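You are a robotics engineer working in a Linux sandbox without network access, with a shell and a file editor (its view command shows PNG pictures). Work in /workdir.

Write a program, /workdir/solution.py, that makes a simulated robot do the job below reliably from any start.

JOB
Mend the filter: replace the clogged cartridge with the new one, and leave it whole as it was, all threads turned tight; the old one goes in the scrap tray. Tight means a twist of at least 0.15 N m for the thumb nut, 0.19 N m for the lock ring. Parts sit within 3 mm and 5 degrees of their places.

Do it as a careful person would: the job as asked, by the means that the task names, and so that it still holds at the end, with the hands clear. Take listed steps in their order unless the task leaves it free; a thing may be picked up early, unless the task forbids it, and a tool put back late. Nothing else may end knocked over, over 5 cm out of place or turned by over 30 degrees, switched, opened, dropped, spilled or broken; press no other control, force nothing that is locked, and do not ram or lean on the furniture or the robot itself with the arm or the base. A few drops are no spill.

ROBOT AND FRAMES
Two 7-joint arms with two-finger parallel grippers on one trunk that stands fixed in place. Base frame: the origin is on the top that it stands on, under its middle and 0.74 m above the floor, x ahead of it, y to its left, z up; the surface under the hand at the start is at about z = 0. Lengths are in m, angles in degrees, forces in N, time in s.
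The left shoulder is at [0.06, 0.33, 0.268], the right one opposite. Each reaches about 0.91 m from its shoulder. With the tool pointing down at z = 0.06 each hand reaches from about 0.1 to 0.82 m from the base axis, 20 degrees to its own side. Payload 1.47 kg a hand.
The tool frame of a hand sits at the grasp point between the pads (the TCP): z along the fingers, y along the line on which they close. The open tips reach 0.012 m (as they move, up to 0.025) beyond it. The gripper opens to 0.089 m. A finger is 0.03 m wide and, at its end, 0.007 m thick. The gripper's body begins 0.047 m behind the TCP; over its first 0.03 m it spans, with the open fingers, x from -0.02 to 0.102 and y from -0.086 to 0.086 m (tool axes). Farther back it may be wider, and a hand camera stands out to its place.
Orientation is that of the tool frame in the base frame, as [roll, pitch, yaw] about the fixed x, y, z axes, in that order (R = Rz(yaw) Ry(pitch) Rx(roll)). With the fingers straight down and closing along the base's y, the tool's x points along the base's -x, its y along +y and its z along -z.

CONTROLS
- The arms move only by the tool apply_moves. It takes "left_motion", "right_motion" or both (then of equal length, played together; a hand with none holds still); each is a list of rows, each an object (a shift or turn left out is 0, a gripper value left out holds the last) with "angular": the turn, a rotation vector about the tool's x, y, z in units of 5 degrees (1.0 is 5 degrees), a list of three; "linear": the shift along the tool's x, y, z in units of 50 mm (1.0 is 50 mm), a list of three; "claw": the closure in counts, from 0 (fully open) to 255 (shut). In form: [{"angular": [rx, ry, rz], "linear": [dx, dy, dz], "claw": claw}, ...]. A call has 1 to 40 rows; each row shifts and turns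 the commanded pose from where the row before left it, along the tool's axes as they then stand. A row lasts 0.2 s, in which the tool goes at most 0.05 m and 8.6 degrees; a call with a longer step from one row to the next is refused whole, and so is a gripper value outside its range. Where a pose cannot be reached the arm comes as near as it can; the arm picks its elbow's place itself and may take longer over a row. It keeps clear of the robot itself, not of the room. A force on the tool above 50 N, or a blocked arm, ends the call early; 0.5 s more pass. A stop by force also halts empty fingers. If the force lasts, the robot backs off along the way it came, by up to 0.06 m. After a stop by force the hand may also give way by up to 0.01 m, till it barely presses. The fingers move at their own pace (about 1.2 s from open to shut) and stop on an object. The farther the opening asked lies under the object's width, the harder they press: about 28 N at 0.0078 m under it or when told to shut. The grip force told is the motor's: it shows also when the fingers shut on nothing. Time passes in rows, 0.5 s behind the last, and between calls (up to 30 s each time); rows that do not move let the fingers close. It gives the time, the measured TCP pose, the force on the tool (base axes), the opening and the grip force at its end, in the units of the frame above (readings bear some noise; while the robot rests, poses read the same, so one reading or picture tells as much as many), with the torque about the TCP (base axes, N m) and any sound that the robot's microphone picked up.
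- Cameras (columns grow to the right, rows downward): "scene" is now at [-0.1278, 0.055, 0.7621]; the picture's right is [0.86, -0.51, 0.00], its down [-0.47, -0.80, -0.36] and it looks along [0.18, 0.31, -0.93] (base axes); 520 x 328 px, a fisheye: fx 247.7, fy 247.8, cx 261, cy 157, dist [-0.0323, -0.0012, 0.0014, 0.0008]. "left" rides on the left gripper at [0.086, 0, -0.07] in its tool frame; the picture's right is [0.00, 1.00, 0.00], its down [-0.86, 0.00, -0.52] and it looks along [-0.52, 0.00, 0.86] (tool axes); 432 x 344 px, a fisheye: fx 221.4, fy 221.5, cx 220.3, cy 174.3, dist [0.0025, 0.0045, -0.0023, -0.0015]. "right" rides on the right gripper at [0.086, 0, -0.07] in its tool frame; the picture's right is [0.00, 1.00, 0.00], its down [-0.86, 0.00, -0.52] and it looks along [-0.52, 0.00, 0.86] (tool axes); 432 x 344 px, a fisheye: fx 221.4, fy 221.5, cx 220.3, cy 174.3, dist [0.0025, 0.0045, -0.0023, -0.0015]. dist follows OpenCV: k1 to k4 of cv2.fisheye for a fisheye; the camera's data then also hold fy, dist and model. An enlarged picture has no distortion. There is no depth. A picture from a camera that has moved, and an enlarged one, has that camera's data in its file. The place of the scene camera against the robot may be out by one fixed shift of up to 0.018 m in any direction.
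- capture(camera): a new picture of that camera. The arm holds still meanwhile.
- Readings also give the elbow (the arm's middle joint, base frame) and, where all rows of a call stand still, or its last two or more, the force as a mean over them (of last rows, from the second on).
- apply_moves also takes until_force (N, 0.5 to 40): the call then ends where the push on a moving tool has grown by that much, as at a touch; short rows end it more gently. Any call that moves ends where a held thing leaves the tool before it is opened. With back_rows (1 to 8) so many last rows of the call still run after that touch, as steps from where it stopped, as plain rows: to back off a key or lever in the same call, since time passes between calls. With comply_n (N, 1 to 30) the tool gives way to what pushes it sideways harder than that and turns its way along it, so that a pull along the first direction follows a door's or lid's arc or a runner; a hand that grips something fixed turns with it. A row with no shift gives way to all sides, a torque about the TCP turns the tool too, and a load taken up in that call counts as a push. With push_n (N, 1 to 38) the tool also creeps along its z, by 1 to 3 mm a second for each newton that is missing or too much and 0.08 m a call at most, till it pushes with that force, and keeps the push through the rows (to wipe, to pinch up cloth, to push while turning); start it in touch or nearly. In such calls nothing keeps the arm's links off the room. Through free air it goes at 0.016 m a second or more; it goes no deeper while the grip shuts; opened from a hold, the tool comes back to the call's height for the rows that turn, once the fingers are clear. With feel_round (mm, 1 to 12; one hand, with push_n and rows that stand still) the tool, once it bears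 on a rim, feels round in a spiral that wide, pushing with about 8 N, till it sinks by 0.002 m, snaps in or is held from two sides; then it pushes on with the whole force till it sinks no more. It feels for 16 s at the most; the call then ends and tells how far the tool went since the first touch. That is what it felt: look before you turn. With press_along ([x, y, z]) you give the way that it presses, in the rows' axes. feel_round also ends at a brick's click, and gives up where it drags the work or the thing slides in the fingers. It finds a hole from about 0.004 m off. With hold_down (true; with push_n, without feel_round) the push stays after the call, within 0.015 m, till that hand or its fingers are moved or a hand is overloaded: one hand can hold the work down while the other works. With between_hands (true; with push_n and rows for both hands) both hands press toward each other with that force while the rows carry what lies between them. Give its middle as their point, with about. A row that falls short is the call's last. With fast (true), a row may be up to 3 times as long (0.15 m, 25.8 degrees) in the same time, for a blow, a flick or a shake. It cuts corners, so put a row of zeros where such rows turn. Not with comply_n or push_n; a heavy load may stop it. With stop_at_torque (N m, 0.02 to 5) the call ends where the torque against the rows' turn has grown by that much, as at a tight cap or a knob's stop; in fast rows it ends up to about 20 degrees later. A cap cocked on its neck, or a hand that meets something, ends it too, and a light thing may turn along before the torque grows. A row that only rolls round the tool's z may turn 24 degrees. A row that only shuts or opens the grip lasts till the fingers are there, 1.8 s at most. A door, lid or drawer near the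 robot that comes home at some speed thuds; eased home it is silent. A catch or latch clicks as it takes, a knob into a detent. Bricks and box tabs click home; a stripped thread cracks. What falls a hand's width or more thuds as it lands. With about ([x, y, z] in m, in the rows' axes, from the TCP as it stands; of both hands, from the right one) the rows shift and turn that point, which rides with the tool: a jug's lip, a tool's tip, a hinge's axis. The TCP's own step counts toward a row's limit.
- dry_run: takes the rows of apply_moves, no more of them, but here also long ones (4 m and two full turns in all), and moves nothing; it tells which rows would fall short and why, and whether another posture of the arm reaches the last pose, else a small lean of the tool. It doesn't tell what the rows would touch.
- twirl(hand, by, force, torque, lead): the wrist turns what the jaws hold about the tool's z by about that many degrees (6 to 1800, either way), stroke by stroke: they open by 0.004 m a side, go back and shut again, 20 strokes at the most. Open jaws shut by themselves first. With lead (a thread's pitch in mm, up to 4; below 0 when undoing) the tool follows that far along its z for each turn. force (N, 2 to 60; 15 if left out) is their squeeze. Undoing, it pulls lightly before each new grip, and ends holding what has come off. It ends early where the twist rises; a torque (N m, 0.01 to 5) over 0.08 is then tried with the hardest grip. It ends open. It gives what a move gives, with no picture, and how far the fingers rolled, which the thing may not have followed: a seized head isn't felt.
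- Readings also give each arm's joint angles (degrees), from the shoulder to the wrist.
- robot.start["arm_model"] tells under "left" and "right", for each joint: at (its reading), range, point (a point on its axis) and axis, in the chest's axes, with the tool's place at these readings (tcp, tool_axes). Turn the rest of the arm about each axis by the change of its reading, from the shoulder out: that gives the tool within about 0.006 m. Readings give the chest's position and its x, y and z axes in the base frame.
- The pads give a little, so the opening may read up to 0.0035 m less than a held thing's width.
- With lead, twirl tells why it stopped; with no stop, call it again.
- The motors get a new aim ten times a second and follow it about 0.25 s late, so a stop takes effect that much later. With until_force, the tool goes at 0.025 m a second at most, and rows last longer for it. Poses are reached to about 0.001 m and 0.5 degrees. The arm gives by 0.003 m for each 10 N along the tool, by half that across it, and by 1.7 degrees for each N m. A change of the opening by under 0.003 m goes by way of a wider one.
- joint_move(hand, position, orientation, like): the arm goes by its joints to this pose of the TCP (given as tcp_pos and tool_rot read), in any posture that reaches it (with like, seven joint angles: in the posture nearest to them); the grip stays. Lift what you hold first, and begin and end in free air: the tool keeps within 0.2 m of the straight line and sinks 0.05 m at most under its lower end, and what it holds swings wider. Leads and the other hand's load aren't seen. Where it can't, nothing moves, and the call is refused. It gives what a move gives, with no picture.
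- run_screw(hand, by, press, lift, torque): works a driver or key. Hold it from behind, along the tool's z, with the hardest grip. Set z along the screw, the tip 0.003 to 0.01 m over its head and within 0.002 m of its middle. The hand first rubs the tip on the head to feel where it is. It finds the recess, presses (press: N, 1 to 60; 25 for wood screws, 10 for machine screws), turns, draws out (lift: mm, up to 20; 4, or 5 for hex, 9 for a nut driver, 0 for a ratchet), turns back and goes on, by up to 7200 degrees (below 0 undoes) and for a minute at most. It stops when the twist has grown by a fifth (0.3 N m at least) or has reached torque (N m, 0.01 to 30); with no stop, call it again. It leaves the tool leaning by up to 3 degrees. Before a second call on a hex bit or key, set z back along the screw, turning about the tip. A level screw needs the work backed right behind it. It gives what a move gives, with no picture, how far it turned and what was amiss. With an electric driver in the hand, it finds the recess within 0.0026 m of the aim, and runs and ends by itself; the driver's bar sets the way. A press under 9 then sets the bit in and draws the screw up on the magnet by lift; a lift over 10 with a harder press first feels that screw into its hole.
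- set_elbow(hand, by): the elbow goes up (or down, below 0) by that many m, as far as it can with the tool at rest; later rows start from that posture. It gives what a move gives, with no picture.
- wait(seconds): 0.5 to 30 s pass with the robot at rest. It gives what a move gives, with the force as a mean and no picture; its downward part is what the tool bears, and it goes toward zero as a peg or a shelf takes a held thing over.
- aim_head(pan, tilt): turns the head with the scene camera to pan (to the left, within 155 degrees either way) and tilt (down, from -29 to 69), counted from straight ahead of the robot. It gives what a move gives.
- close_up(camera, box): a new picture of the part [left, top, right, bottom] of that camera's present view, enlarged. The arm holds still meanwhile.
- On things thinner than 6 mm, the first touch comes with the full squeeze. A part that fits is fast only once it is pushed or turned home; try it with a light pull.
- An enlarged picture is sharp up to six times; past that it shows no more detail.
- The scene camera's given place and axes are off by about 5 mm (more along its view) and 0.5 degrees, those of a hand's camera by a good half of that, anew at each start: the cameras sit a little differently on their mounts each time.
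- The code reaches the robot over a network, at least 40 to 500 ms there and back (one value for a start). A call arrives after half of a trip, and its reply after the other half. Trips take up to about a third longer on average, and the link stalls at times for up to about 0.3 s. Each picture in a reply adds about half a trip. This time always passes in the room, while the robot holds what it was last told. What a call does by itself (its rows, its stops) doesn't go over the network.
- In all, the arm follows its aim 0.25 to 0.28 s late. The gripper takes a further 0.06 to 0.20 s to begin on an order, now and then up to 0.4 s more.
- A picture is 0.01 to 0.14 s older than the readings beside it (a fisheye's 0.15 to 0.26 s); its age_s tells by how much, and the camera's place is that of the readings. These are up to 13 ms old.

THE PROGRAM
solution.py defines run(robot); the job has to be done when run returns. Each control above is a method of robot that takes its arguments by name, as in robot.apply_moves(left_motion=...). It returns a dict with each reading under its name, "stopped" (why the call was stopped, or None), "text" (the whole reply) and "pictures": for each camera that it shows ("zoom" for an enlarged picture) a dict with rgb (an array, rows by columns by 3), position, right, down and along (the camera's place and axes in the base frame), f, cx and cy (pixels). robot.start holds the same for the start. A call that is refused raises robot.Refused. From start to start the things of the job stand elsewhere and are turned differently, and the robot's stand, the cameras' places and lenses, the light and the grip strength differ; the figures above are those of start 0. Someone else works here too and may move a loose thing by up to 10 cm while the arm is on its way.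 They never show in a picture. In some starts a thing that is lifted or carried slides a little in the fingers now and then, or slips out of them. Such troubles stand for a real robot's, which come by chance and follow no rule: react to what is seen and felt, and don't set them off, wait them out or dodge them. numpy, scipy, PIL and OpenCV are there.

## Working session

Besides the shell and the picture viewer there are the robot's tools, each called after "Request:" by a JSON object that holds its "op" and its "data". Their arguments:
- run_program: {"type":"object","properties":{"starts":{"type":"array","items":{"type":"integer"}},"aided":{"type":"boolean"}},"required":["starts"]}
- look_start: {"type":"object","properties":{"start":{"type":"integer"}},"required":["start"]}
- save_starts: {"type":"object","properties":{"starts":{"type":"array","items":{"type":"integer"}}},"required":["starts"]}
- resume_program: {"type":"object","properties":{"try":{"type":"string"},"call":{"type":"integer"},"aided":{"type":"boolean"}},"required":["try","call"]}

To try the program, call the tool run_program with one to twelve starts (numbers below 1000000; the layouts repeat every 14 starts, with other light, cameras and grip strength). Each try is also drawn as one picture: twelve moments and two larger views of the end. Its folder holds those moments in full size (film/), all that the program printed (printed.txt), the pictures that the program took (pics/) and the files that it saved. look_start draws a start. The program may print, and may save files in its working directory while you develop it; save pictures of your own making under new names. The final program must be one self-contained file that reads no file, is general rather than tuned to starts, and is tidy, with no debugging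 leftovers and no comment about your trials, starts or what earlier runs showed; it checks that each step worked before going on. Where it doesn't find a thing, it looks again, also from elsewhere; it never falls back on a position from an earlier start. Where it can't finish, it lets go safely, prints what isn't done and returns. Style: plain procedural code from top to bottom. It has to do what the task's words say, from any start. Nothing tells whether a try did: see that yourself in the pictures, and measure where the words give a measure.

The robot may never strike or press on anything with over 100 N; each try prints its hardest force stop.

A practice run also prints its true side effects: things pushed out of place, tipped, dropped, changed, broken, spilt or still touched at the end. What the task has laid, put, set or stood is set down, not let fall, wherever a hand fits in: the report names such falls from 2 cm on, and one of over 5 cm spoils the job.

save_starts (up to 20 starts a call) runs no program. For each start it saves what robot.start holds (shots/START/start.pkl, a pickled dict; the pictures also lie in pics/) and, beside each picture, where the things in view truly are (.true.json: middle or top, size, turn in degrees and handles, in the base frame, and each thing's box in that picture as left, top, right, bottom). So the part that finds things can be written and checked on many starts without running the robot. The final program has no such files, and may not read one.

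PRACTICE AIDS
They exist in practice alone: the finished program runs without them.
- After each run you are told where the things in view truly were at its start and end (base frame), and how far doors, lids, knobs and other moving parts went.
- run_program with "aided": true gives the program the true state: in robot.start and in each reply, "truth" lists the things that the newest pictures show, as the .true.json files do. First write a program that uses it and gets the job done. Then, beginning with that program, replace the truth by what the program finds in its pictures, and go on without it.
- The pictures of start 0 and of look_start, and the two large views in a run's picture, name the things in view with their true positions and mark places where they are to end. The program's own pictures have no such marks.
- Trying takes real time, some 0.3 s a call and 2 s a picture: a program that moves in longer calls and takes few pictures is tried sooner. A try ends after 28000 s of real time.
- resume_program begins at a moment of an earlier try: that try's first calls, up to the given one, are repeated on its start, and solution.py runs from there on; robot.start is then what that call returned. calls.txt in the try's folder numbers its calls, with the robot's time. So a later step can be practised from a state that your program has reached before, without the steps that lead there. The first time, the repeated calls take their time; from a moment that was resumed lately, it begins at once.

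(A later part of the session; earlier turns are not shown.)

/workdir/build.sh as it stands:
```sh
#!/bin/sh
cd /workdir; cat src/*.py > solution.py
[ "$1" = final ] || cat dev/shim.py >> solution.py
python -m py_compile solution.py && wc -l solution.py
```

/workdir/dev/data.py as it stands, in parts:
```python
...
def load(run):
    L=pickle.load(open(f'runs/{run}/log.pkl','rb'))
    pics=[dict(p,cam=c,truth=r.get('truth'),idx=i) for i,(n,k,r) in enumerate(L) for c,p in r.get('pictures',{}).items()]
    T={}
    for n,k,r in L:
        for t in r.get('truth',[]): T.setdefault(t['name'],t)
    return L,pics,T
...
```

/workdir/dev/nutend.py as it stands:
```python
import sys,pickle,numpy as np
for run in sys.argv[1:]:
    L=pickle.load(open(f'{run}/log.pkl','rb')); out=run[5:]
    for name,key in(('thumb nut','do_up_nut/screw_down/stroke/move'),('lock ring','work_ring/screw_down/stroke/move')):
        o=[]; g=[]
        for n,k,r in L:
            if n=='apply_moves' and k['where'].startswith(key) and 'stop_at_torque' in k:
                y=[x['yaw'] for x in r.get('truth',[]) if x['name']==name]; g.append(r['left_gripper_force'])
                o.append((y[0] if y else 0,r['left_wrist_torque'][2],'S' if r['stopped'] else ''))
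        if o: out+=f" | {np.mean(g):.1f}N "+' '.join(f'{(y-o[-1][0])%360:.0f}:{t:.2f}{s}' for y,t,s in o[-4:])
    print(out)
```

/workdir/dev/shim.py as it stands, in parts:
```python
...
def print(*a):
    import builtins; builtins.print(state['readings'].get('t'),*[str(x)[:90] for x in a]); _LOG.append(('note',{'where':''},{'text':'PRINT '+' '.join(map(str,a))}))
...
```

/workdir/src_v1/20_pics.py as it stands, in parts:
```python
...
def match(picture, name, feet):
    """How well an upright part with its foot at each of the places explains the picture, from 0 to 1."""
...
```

Request:
{"op": "run_program", "data": {"starts": [166,167,168,169,170,171,174,175,176,177,178,179], "aided": true}}

```text
start 166: the program ran to its end; ended at 1270 s after 633 calls; force stops 0; side effects: none; picture: runs/039_start166/film.png
truly, at the start (base frame, m): cartridge middle [0.256, 0.262, 0.022], turned 41.0 degrees; baffle disc middle [0.238, 0.059, 0.106], turned -135.0 degrees; filter bowl middle [0.238, 0.059, 0.104], turned -135.0 degrees; thumb nut middle [0.238, 0.059, 0.118], turned -135.0 degrees; lock ring middle [0.238, 0.059, 0.053], turned -135.0 degrees; clogged cartridge middle [0.238, 0.059, 0.079], turned -135.0 degrees; scrap tray top [0.402, 0.218, 0.004], turned -130.0 degrees; filter leaflet middle [0.488, -0.014, 0.133], turned -119.0 degrees
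truly, at the end (base frame, m): cartridge middle [0.239, 0.059, 0.079], turned 42.0 degrees; baffle disc middle [0.238, 0.059, 0.106], turned -136.0 degrees; filter bowl middle [0.238, 0.059, 0.104], turned -136.0 degrees; thumb nut middle [0.238, 0.059, 0.118], turned -5.0 degrees; lock ring middle [0.238, 0.059, 0.052], turned -153.0 degrees; clogged cartridge middle [0.407, 0.221, 0.026], turned 137.0 degrees; scrap tray top [0.402, 0.218, 0.004], turned -130.0 degrees; scrap tray middle [0.402, 0.218, 0.018], turned -130.0 degrees; filter leaflet middle [0.488, -0.014, 0.133], turned -119.0 degrees
1270.0 The filter is mended.

start 167: the program ran to its end; ended at 1318 s after 707 calls; force stops 0; side effects: none; picture: runs/039_start167/film.png
truly, at the start (base frame, m): cartridge middle [0.208, 0.223, 0.022], turned 69.0 degrees; baffle disc middle [0.277, 0.16, 0.106], turned -90.0 degrees; filter bowl middle [0.277, 0.16, 0.104], turned -90.0 degrees; thumb nut middle [0.277, 0.16, 0.118], turned -90.0 degrees; lock ring middle [0.277, 0.16, 0.053], turned -90.0 degrees; clogged cartridge middle [0.277, 0.16, 0.079], turned -90.0 degrees; scrap tray top [0.323, 0.302, 0.004], turned 118.0 degrees; filter leaflet middle [0.555, 0.086, 0.133], turned -88.0 degrees; scrap tray middle [0.323, 0.302, 0.018], turned 118.0 degrees
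truly, at the end (base frame, m): cartridge middle [0.277, 0.16, 0.079], turned 69.0 degrees; baffle disc middle [0.277, 0.16, 0.106], turned -91.0 degrees; filter bowl middle [0.277, 0.16, 0.104], turned -90.0 degrees; thumb nut middle [0.277, 0.16, 0.118], turned 40.0 degrees; lock ring middle [0.277, 0.16, 0.052], turned -131.0 degrees; clogged cartridge middle [0.324, 0.309, 0.026], turned -135.0 degrees; scrap tray top [0.323, 0.302, 0.004], turned 118.0 degrees; spacer sleeve middle [0.329, -0.305, 0.016], turned -90.0 degrees; round locating stop middle [0.259, -0.26, 0.014], turned -90.0 degrees; scrap tray middle [0.323, 0.302, 0.018], turned 118.0 degrees; spacer sleeve middle [0.329, -0.365, 0.016], turned -90.0 degrees; rest pad middle [0.261, -0.319, 0.006], turned -90.0 degrees; rest pad middle [0.261, -0.377, 0.006], turned -90.0 degrees; pine rail blank middle [0.184, -0.303, 0.01], turned -90.0 degrees; filter leaflet middle [0.555, 0.086, 0.133], turned -88.0 degrees
1318.1 The filter is mended.

start 168: the program ran to its end; ended at 1230 s after 736 calls; force stops 0; side effects: none; picture: runs/039_start168/film.png
truly, at the start (base frame, m): cartridge middle [0.255, 0.126, 0.022], turned -27.0 degrees; baffle disc middle [0.277, 0.26, 0.106], turned -90.0 degrees; filter bowl middle [0.277, 0.26, 0.104], turned -90.0 degrees; thumb nut middle [0.277, 0.26, 0.118], turned -90.0 degrees; lock ring middle [0.277, 0.26, 0.053], turned -90.0 degrees; clogged cartridge middle [0.277, 0.26, 0.079], turned -90.0 degrees; scrap tray top [0.248, 0.46, 0.004], turned 159.0 degrees; scrap tray middle [0.248, 0.46, 0.018], turned 159.0 degrees; filter leaflet middle [0.473, 0.14, 0.133], turned -77.0 degrees; round locating stop middle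 [0.259, -0.16, 0.014], turned -90.0 degrees; spacer sleeve middle [0.329, -0.205, 0.016], turned -90.0 degrees
truly, at the end (base frame, m): cartridge middle [0.277, 0.259, 0.079], turned -26.0 degrees; baffle disc middle [0.277, 0.259, 0.106], turned -90.0 degrees; filter bowl middle [0.277, 0.259, 0.104], turned -90.0 degrees; thumb nut middle [0.277, 0.26, 0.118], turned 41.0 degrees; lock ring middle [0.277, 0.26, 0.052], turned -133.0 degrees; clogged cartridge middle [0.252, 0.459, 0.026], turned -124.0 degrees; scrap tray top [0.248, 0.46, 0.004], turned 159.0 degrees; spacer sleeve middle [0.329, -0.265, 0.016], turned -90.0 degrees; rest pad middle [0.261, -0.277, 0.006], turned -90.0 degrees; spacer sleeve middle [0.329, -0.205, 0.016], turned -90.0 degrees; rest pad middle [0.261, -0.219, 0.006], turned -90.0 degrees; filter leaflet middle [0.473, 0.14, 0.133], turned -77.0 degrees; round locating stop middle [0.259, -0.16, 0.014], turned -90.0 degrees; pine rail blank middle [0.184, -0.203, 0.01], turned -90.0 degrees; scrap tray middle [0.248, 0.46, 0.018], turned 159.0 degrees; jig leaflet middle [0.555, -0.495, 0.133], turned -90.0 degrees
1229.5 The filter is mended.

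start 169: the program ran to its end; ended at 1271 s after 768 calls; force stops 0; side effects: none; picture: runs/039_start169/film.png
truly, at the start (base frame, m): cartridge middle [0.205, 0.36, 0.022], turned 71.0 degrees; baffle disc middle [0.277, 0.26, 0.106], turned -90.0 degrees; filter bowl middle [0.277, 0.26, 0.104], turned -90.0 degrees; thumb nut middle [0.277, 0.26, 0.118], turned -90.0 degrees; lock ring middle [0.277, 0.26, 0.053], turned -90.0 degrees; clogged cartridge middle [0.277, 0.26, 0.079], turned -90.0 degrees; scrap tray top [0.147, 0.494, 0.004], turned -103.0 degrees; filter leaflet middle [0.458, 0.377, 0.133], turned -79.0 degrees; scrap tray middle [0.147, 0.494, 0.018], turned -103.0 degrees; round locating stop middle [0.259, -0.16, 0.014], turned -90.0 degrees; spacer sleeve middle [0.329, -0.205, 0.016], turned -90.0 degrees
truly, at the end (base frame, m): cartridge middle [0.277, 0.26, 0.079], turned 71.0 degrees; baffle disc middle [0.277, 0.26, 0.106], turned -92.0 degrees; filter bowl middle [0.277, 0.26, 0.104], turned -90.0 degrees; thumb nut middle [0.277, 0.26, 0.118], turned 39.0 degrees; lock ring middle [0.277, 0.26, 0.052], turned -138.0 degrees; clogged cartridge middle [0.151, 0.488, 0.026], turned -60.0 degrees; scrap tray top [0.147, 0.494, 0.004], turned -103.0 degrees; filter leaflet middle [0.458, 0.377, 0.133], turned -79.0 degrees; spacer sleeve middle [0.329, -0.265, 0.016], turned -90.0 degrees; rest pad middle [0.261, -0.277, 0.006], turned -90.0 degrees; spacer sleeve middle [0.329, -0.205, 0.016], turned -90.0 degrees; rest pad middle [0.261, -0.219, 0.006], turned -90.0 degrees; round locating stop middle [0.259, -0.16, 0.014], turned -90.0 degrees; pine rail blank middle [0.184, -0.203, 0.01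], turned -90.0 degrees; scrap tray middle [0.147, 0.494, 0.018], turned -103.0 degrees; jig leaflet middle [0.556, -0.495, 0.133], turned -90.0 degrees
1270.6 The filter is mended.

start 170: the program ran to its end; ended at 1326 s after 685 calls; force stops 0; side effects: none; picture: runs/039_start170/film.png
truly, at the start (base frame, m): cartridge middle [0.144, 0.222, 0.022], turned -176.0 degrees; baffle disc middle [0.277, 0.16, 0.106], turned -90.0 degrees; filter bowl middle [0.277, 0.16, 0.104], turned -90.0 degrees; thumb nut middle [0.277, 0.16, 0.118], turned -90.0 degrees; lock ring middle [0.277, 0.16, 0.053], turned -90.0 degrees; clogged cartridge middle [0.277, 0.16, 0.079], turned -90.0 degrees; scrap tray top [0.273, 0.338, 0.004], turned 97.0 degrees; filter leaflet middle [0.538, 0.159, 0.133], turned -85.0 degrees; scrap tray middle [0.273, 0.338, 0.018], turned 97.0 degrees
truly, at the end (base frame, m): cartridge middle [0.277, 0.16, 0.079], turned -177.0 degrees; baffle disc middle [0.277, 0.159, 0.106], turned -91.0 degrees; filter bowl middle [0.277, 0.159, 0.104], turned -90.0 degrees; thumb nut middle [0.277, 0.16, 0.118], turned 38.0 degrees; lock ring middle [0.277, 0.16, 0.052], turned -98.0 degrees; clogged cartridge middle [0.276, 0.341, 0.026], turned -45.0 degrees; scrap tray top [0.273, 0.338, 0.004], turned 97.0 degrees; spacer sleeve middle [0.329, -0.305, 0.016], turned -90.0 degrees; round locating stop middle [0.259, -0.26, 0.014], turned -90.0 degrees; scrap tray middle [0.273, 0.338, 0.018], turned 97.0 degrees; spacer sleeve middle [0.329, -0.365, 0.016], turned -90.0 degrees; rest pad middle [0.261, -0.319, 0.006], turned -90.0 degrees; rest pad middle [0.261, -0.377, 0.006], turned -90.0 degrees; pine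 rail blank middle [0.184, -0.303, 0.01], turned -90.0 degrees; filter leaflet middle [0.538, 0.159, 0.133], turned -85.0 degrees
1325.7 The filter is mended.

start 171: the program ran to its end; ended at 1286 s after 721 calls; force stops 0; side effects: none; picture: runs/039_start171/film.png
truly, at the start (base frame, m): cartridge middle [0.344, 0.337, 0.022], turned 122.0 degrees; baffle disc middle [0.277, 0.26, 0.106], turned -90.0 degrees; filter bowl middle [0.277, 0.26, 0.104], turned -90.0 degrees; thumb nut middle [0.277, 0.26, 0.118], turned -90.0 degrees; lock ring middle [0.277, 0.26, 0.053], turned -90.0 degrees; clogged cartridge middle [0.277, 0.26, 0.079], turned -90.0 degrees; scrap tray top [0.215, 0.421, 0.004], turned 172.0 degrees; filter leaflet middle [0.538, 0.296, 0.133], turned -95.0 degrees; scrap tray middle [0.215, 0.421, 0.018], turned 172.0 degrees; round locating stop middle [0.259, -0.16, 0.014], turned -90.0 degrees
truly, at the end (base frame, m): cartridge middle [0.277, 0.26, 0.079], turned 132.0 degrees; baffle disc middle [0.277, 0.26, 0.106], turned 55.0 degrees; filter bowl middle [0.277, 0.259, 0.104], turned -90.0 degrees; thumb nut middle [0.277, 0.26, 0.118], turned 36.0 degrees; lock ring middle [0.277, 0.26, 0.052], turned -135.0 degrees; clogged cartridge middle [0.221, 0.421, 0.026], turned -13.0 degrees; scrap tray top [0.215, 0.421, 0.004], turned 172.0 degrees; spacer sleeve middle [0.329, -0.265, 0.016], turned -90.0 degrees; rest pad middle [0.261, -0.277, 0.006], turned -90.0 degrees; spacer sleeve middle [0.329, -0.205, 0.016], turned -90.0 degrees; rest pad middle [0.261, -0.219, 0.006], turned -90.0 degrees; round locating stop middle [0.259, -0.16, 0.014], turned -90.0 degrees; filter leaflet middle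 [0.538, 0.296, 0.133], turned -95.0 degrees; pine rail blank middle [0.184, -0.203, 0.01], turned -90.0 degrees; scrap tray middle [0.215, 0.421, 0.018], turned 172.0 degrees; jig leaflet middle [0.555, -0.495, 0.133], turned -90.0 degrees
547.5 Trying again: the baffle disc slipped out of the fingers.
1286.3 The filter is mended.

start 174: the program ran to its end; ended at 1206 s after 653 calls; force stops 0; side effects: none; picture: runs/039_start174/film.png
truly, at the start (base frame, m): cartridge middle [0.134, 0.082, 0.022], turned -13.0 degrees; baffle disc middle [0.238, 0.059, 0.106], turned -135.0 degrees; filter bowl middle [0.238, 0.059, 0.104], turned -135.0 degrees; thumb nut middle [0.238, 0.059, 0.118], turned -135.0 degrees; lock ring middle [0.238, 0.059, 0.053], turned -135.0 degrees; clogged cartridge middle [0.238, 0.059, 0.079], turned -135.0 degrees; scrap tray top [0.214, 0.282, 0.004], turned 171.0 degrees; filter leaflet middle [0.489, -0.013, 0.133], turned -148.0 degrees
truly, at the end (base frame, m): cartridge middle [0.239, 0.059, 0.079], turned -14.0 degrees; baffle disc middle [0.238, 0.058, 0.106], turned -165.0 degrees; filter bowl middle [0.238, 0.059, 0.104], turned -134.0 degrees; thumb nut middle [0.238, 0.059, 0.118], turned 24.0 degrees; lock ring middle [0.238, 0.059, 0.052], turned -157.0 degrees; clogged cartridge middle [0.219, 0.28, 0.026], turned -120.0 degrees; scrap tray top [0.214, 0.282, 0.004], turned 171.0 degrees; scrap tray middle [0.214, 0.282, 0.018], turned 171.0 degrees; filter leaflet middle [0.489, -0.013, 0.133], turned -148.0 degrees
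477.8 Trying again: the thumb nut slipped out of the fingers.
1205.9 The filter is mended.

start 175: the program ran to its end; ended at 1190 s after 691 calls; force stops 0; side effects: none; picture: runs/039_start175/film.png
truly, at the start (base frame, m): cartridge middle [0.176, 0.235, 0.022], turned 106.0 degrees; baffle disc middle [0.277, 0.16, 0.106], turned -90.0 degrees; filter bowl middle [0.277, 0.16, 0.104], turned -90.0 degrees; thumb nut middle [0.277, 0.16, 0.118], turned -90.0 degrees; lock ring middle [0.277, 0.16, 0.053], turned -90.0 degrees; clogged cartridge middle [0.277, 0.16, 0.079], turned -90.0 degrees; scrap tray top [0.244, 0.387, 0.004], turned -85.0 degrees; scrap tray middle [0.244, 0.387, 0.018], turned -85.0 degrees; filter leaflet middle [0.521, 0.165, 0.133], turned -70.0 degrees
truly, at the end (base frame, m): cartridge middle [0.277, 0.16, 0.079], turned 104.0 degrees; baffle disc middle [0.277, 0.16, 0.106], turned 14.0 degrees; filter bowl middle [0.277, 0.159, 0.104], turned -90.0 degrees; thumb nut middle [0.277, 0.16, 0.118], turned 37.0 degrees; lock ring middle [0.277, 0.16, 0.052], turned -142.0 degrees; clogged cartridge middle [0.25, 0.392, 0.026], turned -27.0 degrees; scrap tray top [0.244, 0.387, 0.004], turned -85.0 degrees; spacer sleeve middle [0.329, -0.305, 0.016], turned -90.0 degrees; round locating stop middle [0.259, -0.26, 0.014], turned -90.0 degrees; spacer sleeve middle [0.329, -0.365, 0.016], turned -90.0 degrees; rest pad middle [0.261, -0.319, 0.006], turned -90.0 degrees; scrap tray middle [0.244, 0.387, 0.018], turned -85.0 degrees; rest pad middle [0.261, -0.377, 0.006], turned -90.0 degrees; pine rail blank middle [0.184, -0.303, 0.01], turned -90.0 degrees; filter leaflet middle [0.521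, 0.165, 0.133], turned -70.0 degrees
1189.7 The filter is mended.

start 176: the program ran to its end; ended at 1186 s after 606 calls; force stops 0; side effects: none; picture: runs/039_start176/film.png
truly, at the start (base frame, m): cartridge middle [0.264, 0.229, 0.022], turned 44.0 degrees; baffle disc middle [0.277, 0.11, 0.106], turned -90.0 degrees; filter bowl middle [0.277, 0.11, 0.104], turned -90.0 degrees; thumb nut middle [0.277, 0.11, 0.118], turned -90.0 degrees; lock ring middle [0.277, 0.11, 0.053], turned -90.0 degrees; clogged cartridge middle [0.277, 0.11, 0.079], turned -90.0 degrees; scrap tray top [0.264, 0.379, 0.004], turned -86.0 degrees; scrap tray middle [0.264, 0.379, 0.018], turned -86.0 degrees; filter leaflet middle [0.538, 0.196, 0.133], turned -85.0 degrees
truly, at the end (base frame, m): cartridge middle [0.278, 0.11, 0.079], turned 43.0 degrees; baffle disc middle [0.277, 0.109, 0.106], turned -91.0 degrees; filter bowl middle [0.277, 0.109, 0.104], turned -90.0 degrees; thumb nut middle [0.277, 0.11, 0.118], turned -111.0 degrees; lock ring middle [0.277, 0.11, 0.052], turned -129.0 degrees; clogged cartridge middle [0.268, 0.38, 0.026], turned -30.0 degrees; scrap tray top [0.264, 0.379, 0.004], turned -86.0 degrees; round locating stop middle [0.259, -0.31, 0.014], turned -90.0 degrees; spacer sleeve middle [0.329, -0.355, 0.016], turned -90.0 degrees; scrap tray middle [0.264, 0.379, 0.018], turned -86.0 degrees; rest pad middle [0.261, -0.369, 0.006], turned -90.0 degrees; spacer sleeve middle [0.329, -0.415, 0.016], turned -90.0 degrees; pine rail blank middle [0.184, -0.353, 0.01], turned -90.0 degrees; rest pad middle [0.261, -0.427, 0.006], turned -90.0 degrees; filter leaflet middle [0.538, 0.196, 0.133], turned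 -85.0 degrees
1185.7 The filter is mended.

start 177: the program ran to its end; ended at 1145 s after 656 calls; force stops 0; side effects: none; picture: runs/039_start177/film.png
truly, at the start (base frame, m): cartridge middle [0.276, 0.045, 0.022], turned 34.0 degrees; baffle disc middle [0.277, 0.16, 0.106], turned -90.0 degrees; filter bowl middle [0.277, 0.16, 0.104], turned -90.0 degrees; thumb nut middle [0.277, 0.16, 0.118], turned -90.0 degrees; lock ring middle [0.277, 0.16, 0.053], turned -90.0 degrees; clogged cartridge middle [0.277, 0.16, 0.079], turned -90.0 degrees; scrap tray top [0.219, 0.358, 0.004], turned -150.0 degrees; filter leaflet middle [0.531, 0.101, 0.133], turned -79.0 degrees; scrap tray middle [0.219, 0.358, 0.018], turned -150.0 degrees
truly, at the end (base frame, m): cartridge middle [0.277, 0.16, 0.079], turned 33.0 degrees; baffle disc middle [0.277, 0.16, 0.106], turned -91.0 degrees; filter bowl middle [0.277, 0.159, 0.104], turned -90.0 degrees; thumb nut middle [0.277, 0.16, 0.118], turned 41.0 degrees; lock ring middle [0.277, 0.16, 0.052], turned -101.0 degrees; clogged cartridge middle [0.225, 0.356, 0.026], turned -76.0 degrees; scrap tray top [0.219, 0.358, 0.004], turned -150.0 degrees; spacer sleeve middle [0.329, -0.305, 0.016], turned -90.0 degrees; round locating stop middle [0.259, -0.26, 0.014], turned -90.0 degrees; spacer sleeve middle [0.329, -0.365, 0.016], turned -90.0 degrees; rest pad middle [0.261, -0.319, 0.006], turned -90.0 degrees; scrap tray middle [0.219, 0.358, 0.018], turned -150.0 degrees; rest pad middle [0.261, -0.377, 0.006], turned -90.0 degrees; pine rail blank middle [0.184, -0.303, 0.01], turned -90.0 degrees; filter leaflet middle [0.531, 0.101, 0.133], turned -79.0 degrees
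1144.7 The filter is mended.

start 178: the program ran to its end; ended at 1186 s after 628 calls; force stops 0; side effects: none; picture: runs/039_start178/film.png
truly, at the start (base frame, m): cartridge middle [0.161, 0.01, 0.022], turned 179.0 degrees; baffle disc middle [0.238, 0.059, 0.106], turned -135.0 degrees; filter bowl middle [0.238, 0.059, 0.104], turned -135.0 degrees; thumb nut middle [0.238, 0.059, 0.118], turned -135.0 degrees; lock ring middle [0.238, 0.059, 0.053], turned -135.0 degrees; clogged cartridge middle [0.238, 0.059, 0.079], turned -135.0 degrees; scrap tray top [0.2, 0.208, 0.004], turned 100.0 degrees; filter leaflet middle [0.469, -0.079, 0.133], turned -132.0 degrees
truly, at the end (base frame, m): cartridge middle [0.239, 0.059, 0.079], turned 179.0 degrees; baffle disc middle [0.238, 0.059, 0.106], turned -134.0 degrees; filter bowl middle [0.239, 0.059, 0.104], turned -136.0 degrees; thumb nut middle [0.238, 0.059, 0.118], turned -4.0 degrees; lock ring middle [0.238, 0.059, 0.052], turned -169.0 degrees; clogged cartridge middle [0.201, 0.208, 0.026], turned -90.0 degrees; scrap tray top [0.2, 0.208, 0.004], turned 100.0 degrees; scrap tray middle [0.2, 0.208, 0.018], turned 100.0 degrees; filter leaflet middle [0.469, -0.079, 0.133], turned -132.0 degrees
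1185.9 The filter is mended.

start 179: the program ran to its end; ended at 1287 s after 667 calls; force stops 0; side effects: none; picture: runs/039_start179/film.png
truly, at the start (base frame, m): cartridge middle [0.086, 0.048, 0.022], turned -67.0 degrees; baffle disc middle [0.168, -0.012, 0.106], turned -135.0 degrees; filter bowl middle [0.168, -0.012, 0.104], turned -135.0 degrees; thumb nut middle [0.168, -0.012, 0.118], turned -135.0 degrees; lock ring middle [0.168, -0.012, 0.053], turned -135.0 degrees; clogged cartridge middle [0.168, -0.012, 0.079], turned -135.0 degrees; scrap tray top [0.243, 0.253, 0.004], turned -106.0 degrees; filter leaflet middle [0.388, -0.059, 0.133], turned -144.0 degrees; scrap tray middle [0.243, 0.253, 0.018], turned -106.0 degrees
truly, at the end (base frame, m): cartridge middle [0.167, -0.012, 0.079], turned -68.0 degrees; baffle disc middle [0.167, -0.012, 0.106], turned -135.0 degrees; filter bowl middle [0.167, -0.012, 0.104], turned -135.0 degrees; thumb nut middle [0.168, -0.012, 0.118], turned 1.0 degrees; lock ring middle [0.168, -0.012, 0.052], turned 149.0 degrees; clogged cartridge middle [0.244, 0.26, 0.026], turned -59.0 degrees; scrap tray top [0.243, 0.253, 0.004], turned -106.0 degrees; scrap tray middle [0.243, 0.253, 0.018], turned -106.0 degrees; filter leaflet middle [0.388, -0.059, 0.133], turned -144.0 degrees
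1286.5 The filter is mended.
```

```bash
cd /workdir; python dev/events.py runs/039_* | grep -v mended | cut -c1-170; python dev/nutend.py runs/039_*; cat > /tmp/c.py <<'EOF'
import pickle,glob,numpy as np,re,cv2
ims={}
for f in sorted(glob.glob('/workdir/runs/0[23]*/log.pkl'))[::-1]:
    L=pickle.load(open(f,'rb')); tilt={}; z=None
    for n,k,r in L:
        for x in r.get('truth',[]):
            if 'tilt' in x: tilt[x['name']]=x['tilt']
        if n=='close_up': z=(r['pictures']['zoom']['rgb'],k['where'])
        m=re.match(r'measure (baffle disc|new cartridge) guess',r.get('text','')) if n=='note' else None
        if m and z and 'inspect' in z[1] and 'sits' not in z[1]:
            t=tilt.get({'new cartridge':'cartridge'}.get(m[1],m[1]),0)
            key=(m[1],0 if t<3 else 180 if t>177 else 90)
            if key[1]!=90 and len(ims.setdefault(key,{}))<3: ims[key][f]=z[0]
    if tilt.get('baffle disc',0)>100 or tilt.get('cartridge',0)>100: print(f,tilt.get('baffle disc'),tilt.get('cartridge'))
rows=[]
for k in sorted(ims):
    v=[cv2.resize(i[...,::-1],(330,280)) for i in ims[k].values()]; v+=[v[0]*0]*(3-len(v)); r=np.vstack(v); cv2.putText(r,str(k),(4,16),0,.5,(255,255,255)); rows.append(r)
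cv2.imwrite('/workdir/pics/m.png',np.hstack(rows))
EOF
python /tmp/c.py
```

```text
== runs/039_start166
== runs/039_start167
== runs/039_start168
   654.9 c397 MOVED baffle disc [0.323 0.035 0.005] -> [0.267 0.022 0.005] tilt 0 ut_in/fetch/take/approach/travel/move_to
== runs/039_start169
   717.5 c438 MOVED thumb nut [0.359 0.107 0.008] -> [0.351 0.168 0.008] tilt 0 ut_in/fetch/take/approach/travel/move_to
== runs/039_start170
== runs/039_start171
   546.1 c313 FELL baffle disc [0.376 0.44  0.068] -> [0.375 0.434 0.005] tilt 0 set_aside/set_on_bench/set_down/move_to
   547.5 Trying again: the baffle disc slipped out of the fingers.
== runs/039_start174
   476.1 c260 FELL thumb nut [0.335 0.143 0.073] -> [0.338 0.143 0.008] tilt 0 /set_aside/set_on_bench/set_down/move_to
   477.8 Trying again: the thumb nut slipped out of the fingers.
== runs/039_start175
== runs/039_start176
== runs/039_start177
== runs/039_start178
== runs/039_start179
039_start166 | 27.9N 4:0.17 4:0.26 1:0.12 0:0.17 | 27.3N 11:0.16 1:-0.33S 0:-0.21S 0:0.80
039_start167 | 27.9N 4:0.11 3:0.19 0:0.08 0:0.20 | 27.2N 35:0.02 6:-0.32S 5:-0.32S 0:0.72
039_start168 | 28.0N 4:0.21 3:0.10 1:0.22 0:0.19 | 27.1N 40:0.02 7:-0.27S 5:-0.28S 0:0.71
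039_start169 | 27.8N 4:0.20 3:0.22 0:0.18 0:0.21 | 27.2N 10:0.29 6:-0.32S 5:-0.23S 0:0.75
039_start170 | 28.0N 3:0.09 3:0.24 0:0.09 0:0.24 | 27.2N 25:0.01 6:-0.35S 5:-0.04S 0:0.77
039_start171 | 28.0N 4:0.11 3:0.16 0:0.07 0:0.20 | 27.2N 41:-0.04 6:-0.21S 5:-0.24S 0:0.80
039_start174 | 27.8N 4:0.17 4:0.17 1:0.15 0:0.16 | 27.2N 19:0.10 7:-0.11S 2:-0.09S 0:0.76
039_start175 | 27.9N 5:0.13 4:0.17 1:0.13 0:0.24 | 27.2N 37:0.04 6:-0.37S 5:-0.21S 0:0.73
039_start176 | 27.9N 4:0.12 3:0.24 0:0.22 0:0.21 | 27.5N 14:0.08 6:-0.16S 5:-0.13S 0:0.94
039_start177 | 27.9N 3:0.19 2:0.19 0:0.11 0:0.25 | 27.4N 55:0.05 5:-0.23S 4:-0.39S 0:0.69
039_start178 | 27.9N 3:0.16 2:0.21 0:0.07 0:0.21 | 27.2N 21:0.02 8:0.01S 4:-0.38S 0:0.97
039_start179 | 27.8N 4:0.11 4:0.25 1:0.12 0:0.24 | 27.3N 11:0.36 1:-0.21S 1:-0.28S 0:0.65
/workdir/runs/026_start82/log.pkl 180 0
/workdir/runs/026_start77/log.pkl 0 180
/workdir/runs/026_start76/log.pkl 0 180
/workdir/runs/026_start70/log.pkl 0 180
/workdir/runs/025_start60/log.pkl 0 180
/workdir/runs/025_start59/log.pkl 180 0
/workdir/runs/025_start57/log.pkl 0 180
/workdir/runs/024_start42/log.pkl 0 180
/workdir/runs/022_start20/log.pkl 180 90
/workdir/runs/022_start19/log.pkl 0 180
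/workdir/runs/022_start16/log.pkl 0 180
```

View /workdir/pics/m.png

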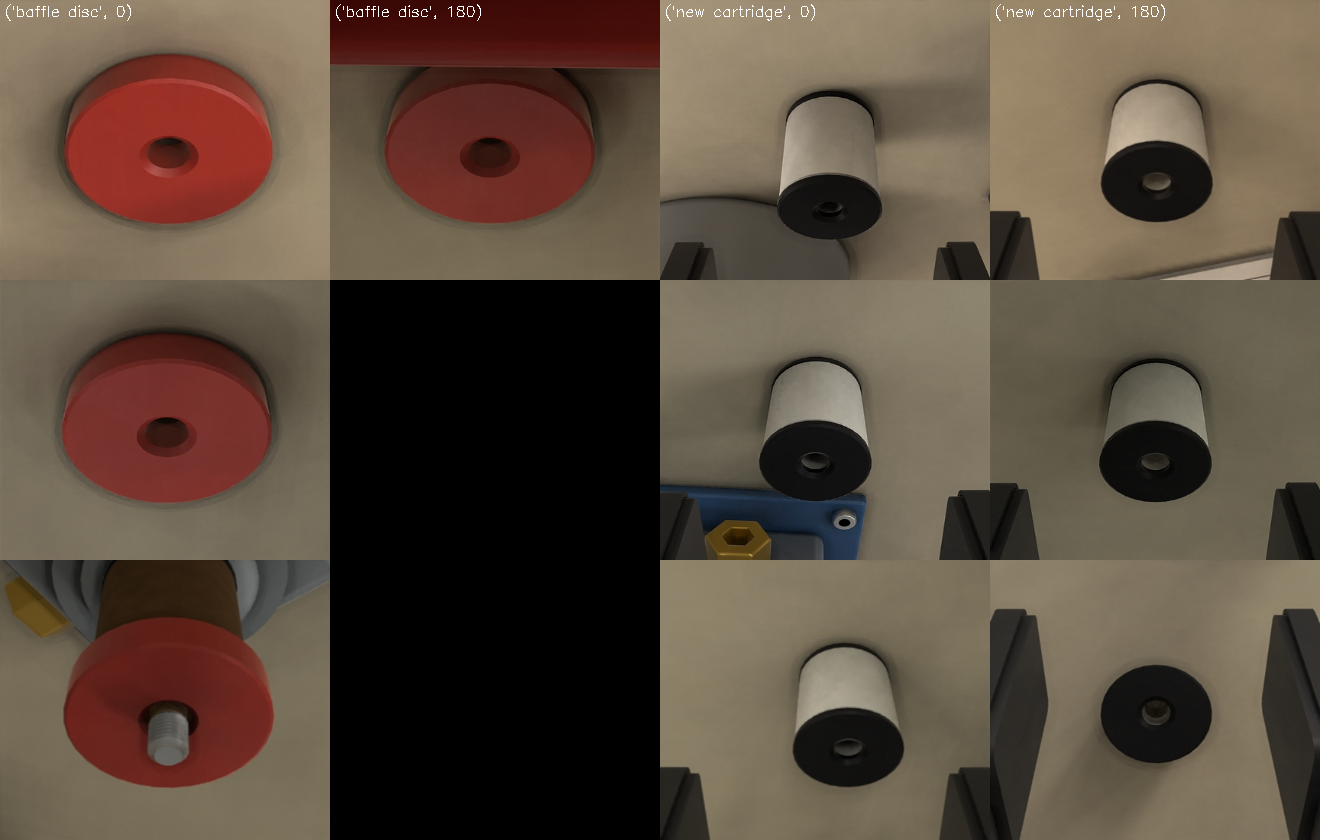

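```bash
cd /workdir; ./build.sh final; cp solution.py final_v5.py; rm -rf src_v5; cp -r src src_v5; grep -n "truth\|open(\|pickle\|print(" solution.py
```

```text
1578 solution.py
1552:            print(f"Trying again: {setback}.")
1575:        print("The filter is mended.")
1577:        print(f"Giving up: {trouble}. Not done: {', '.join(step[0] for step in steps)}.")
```

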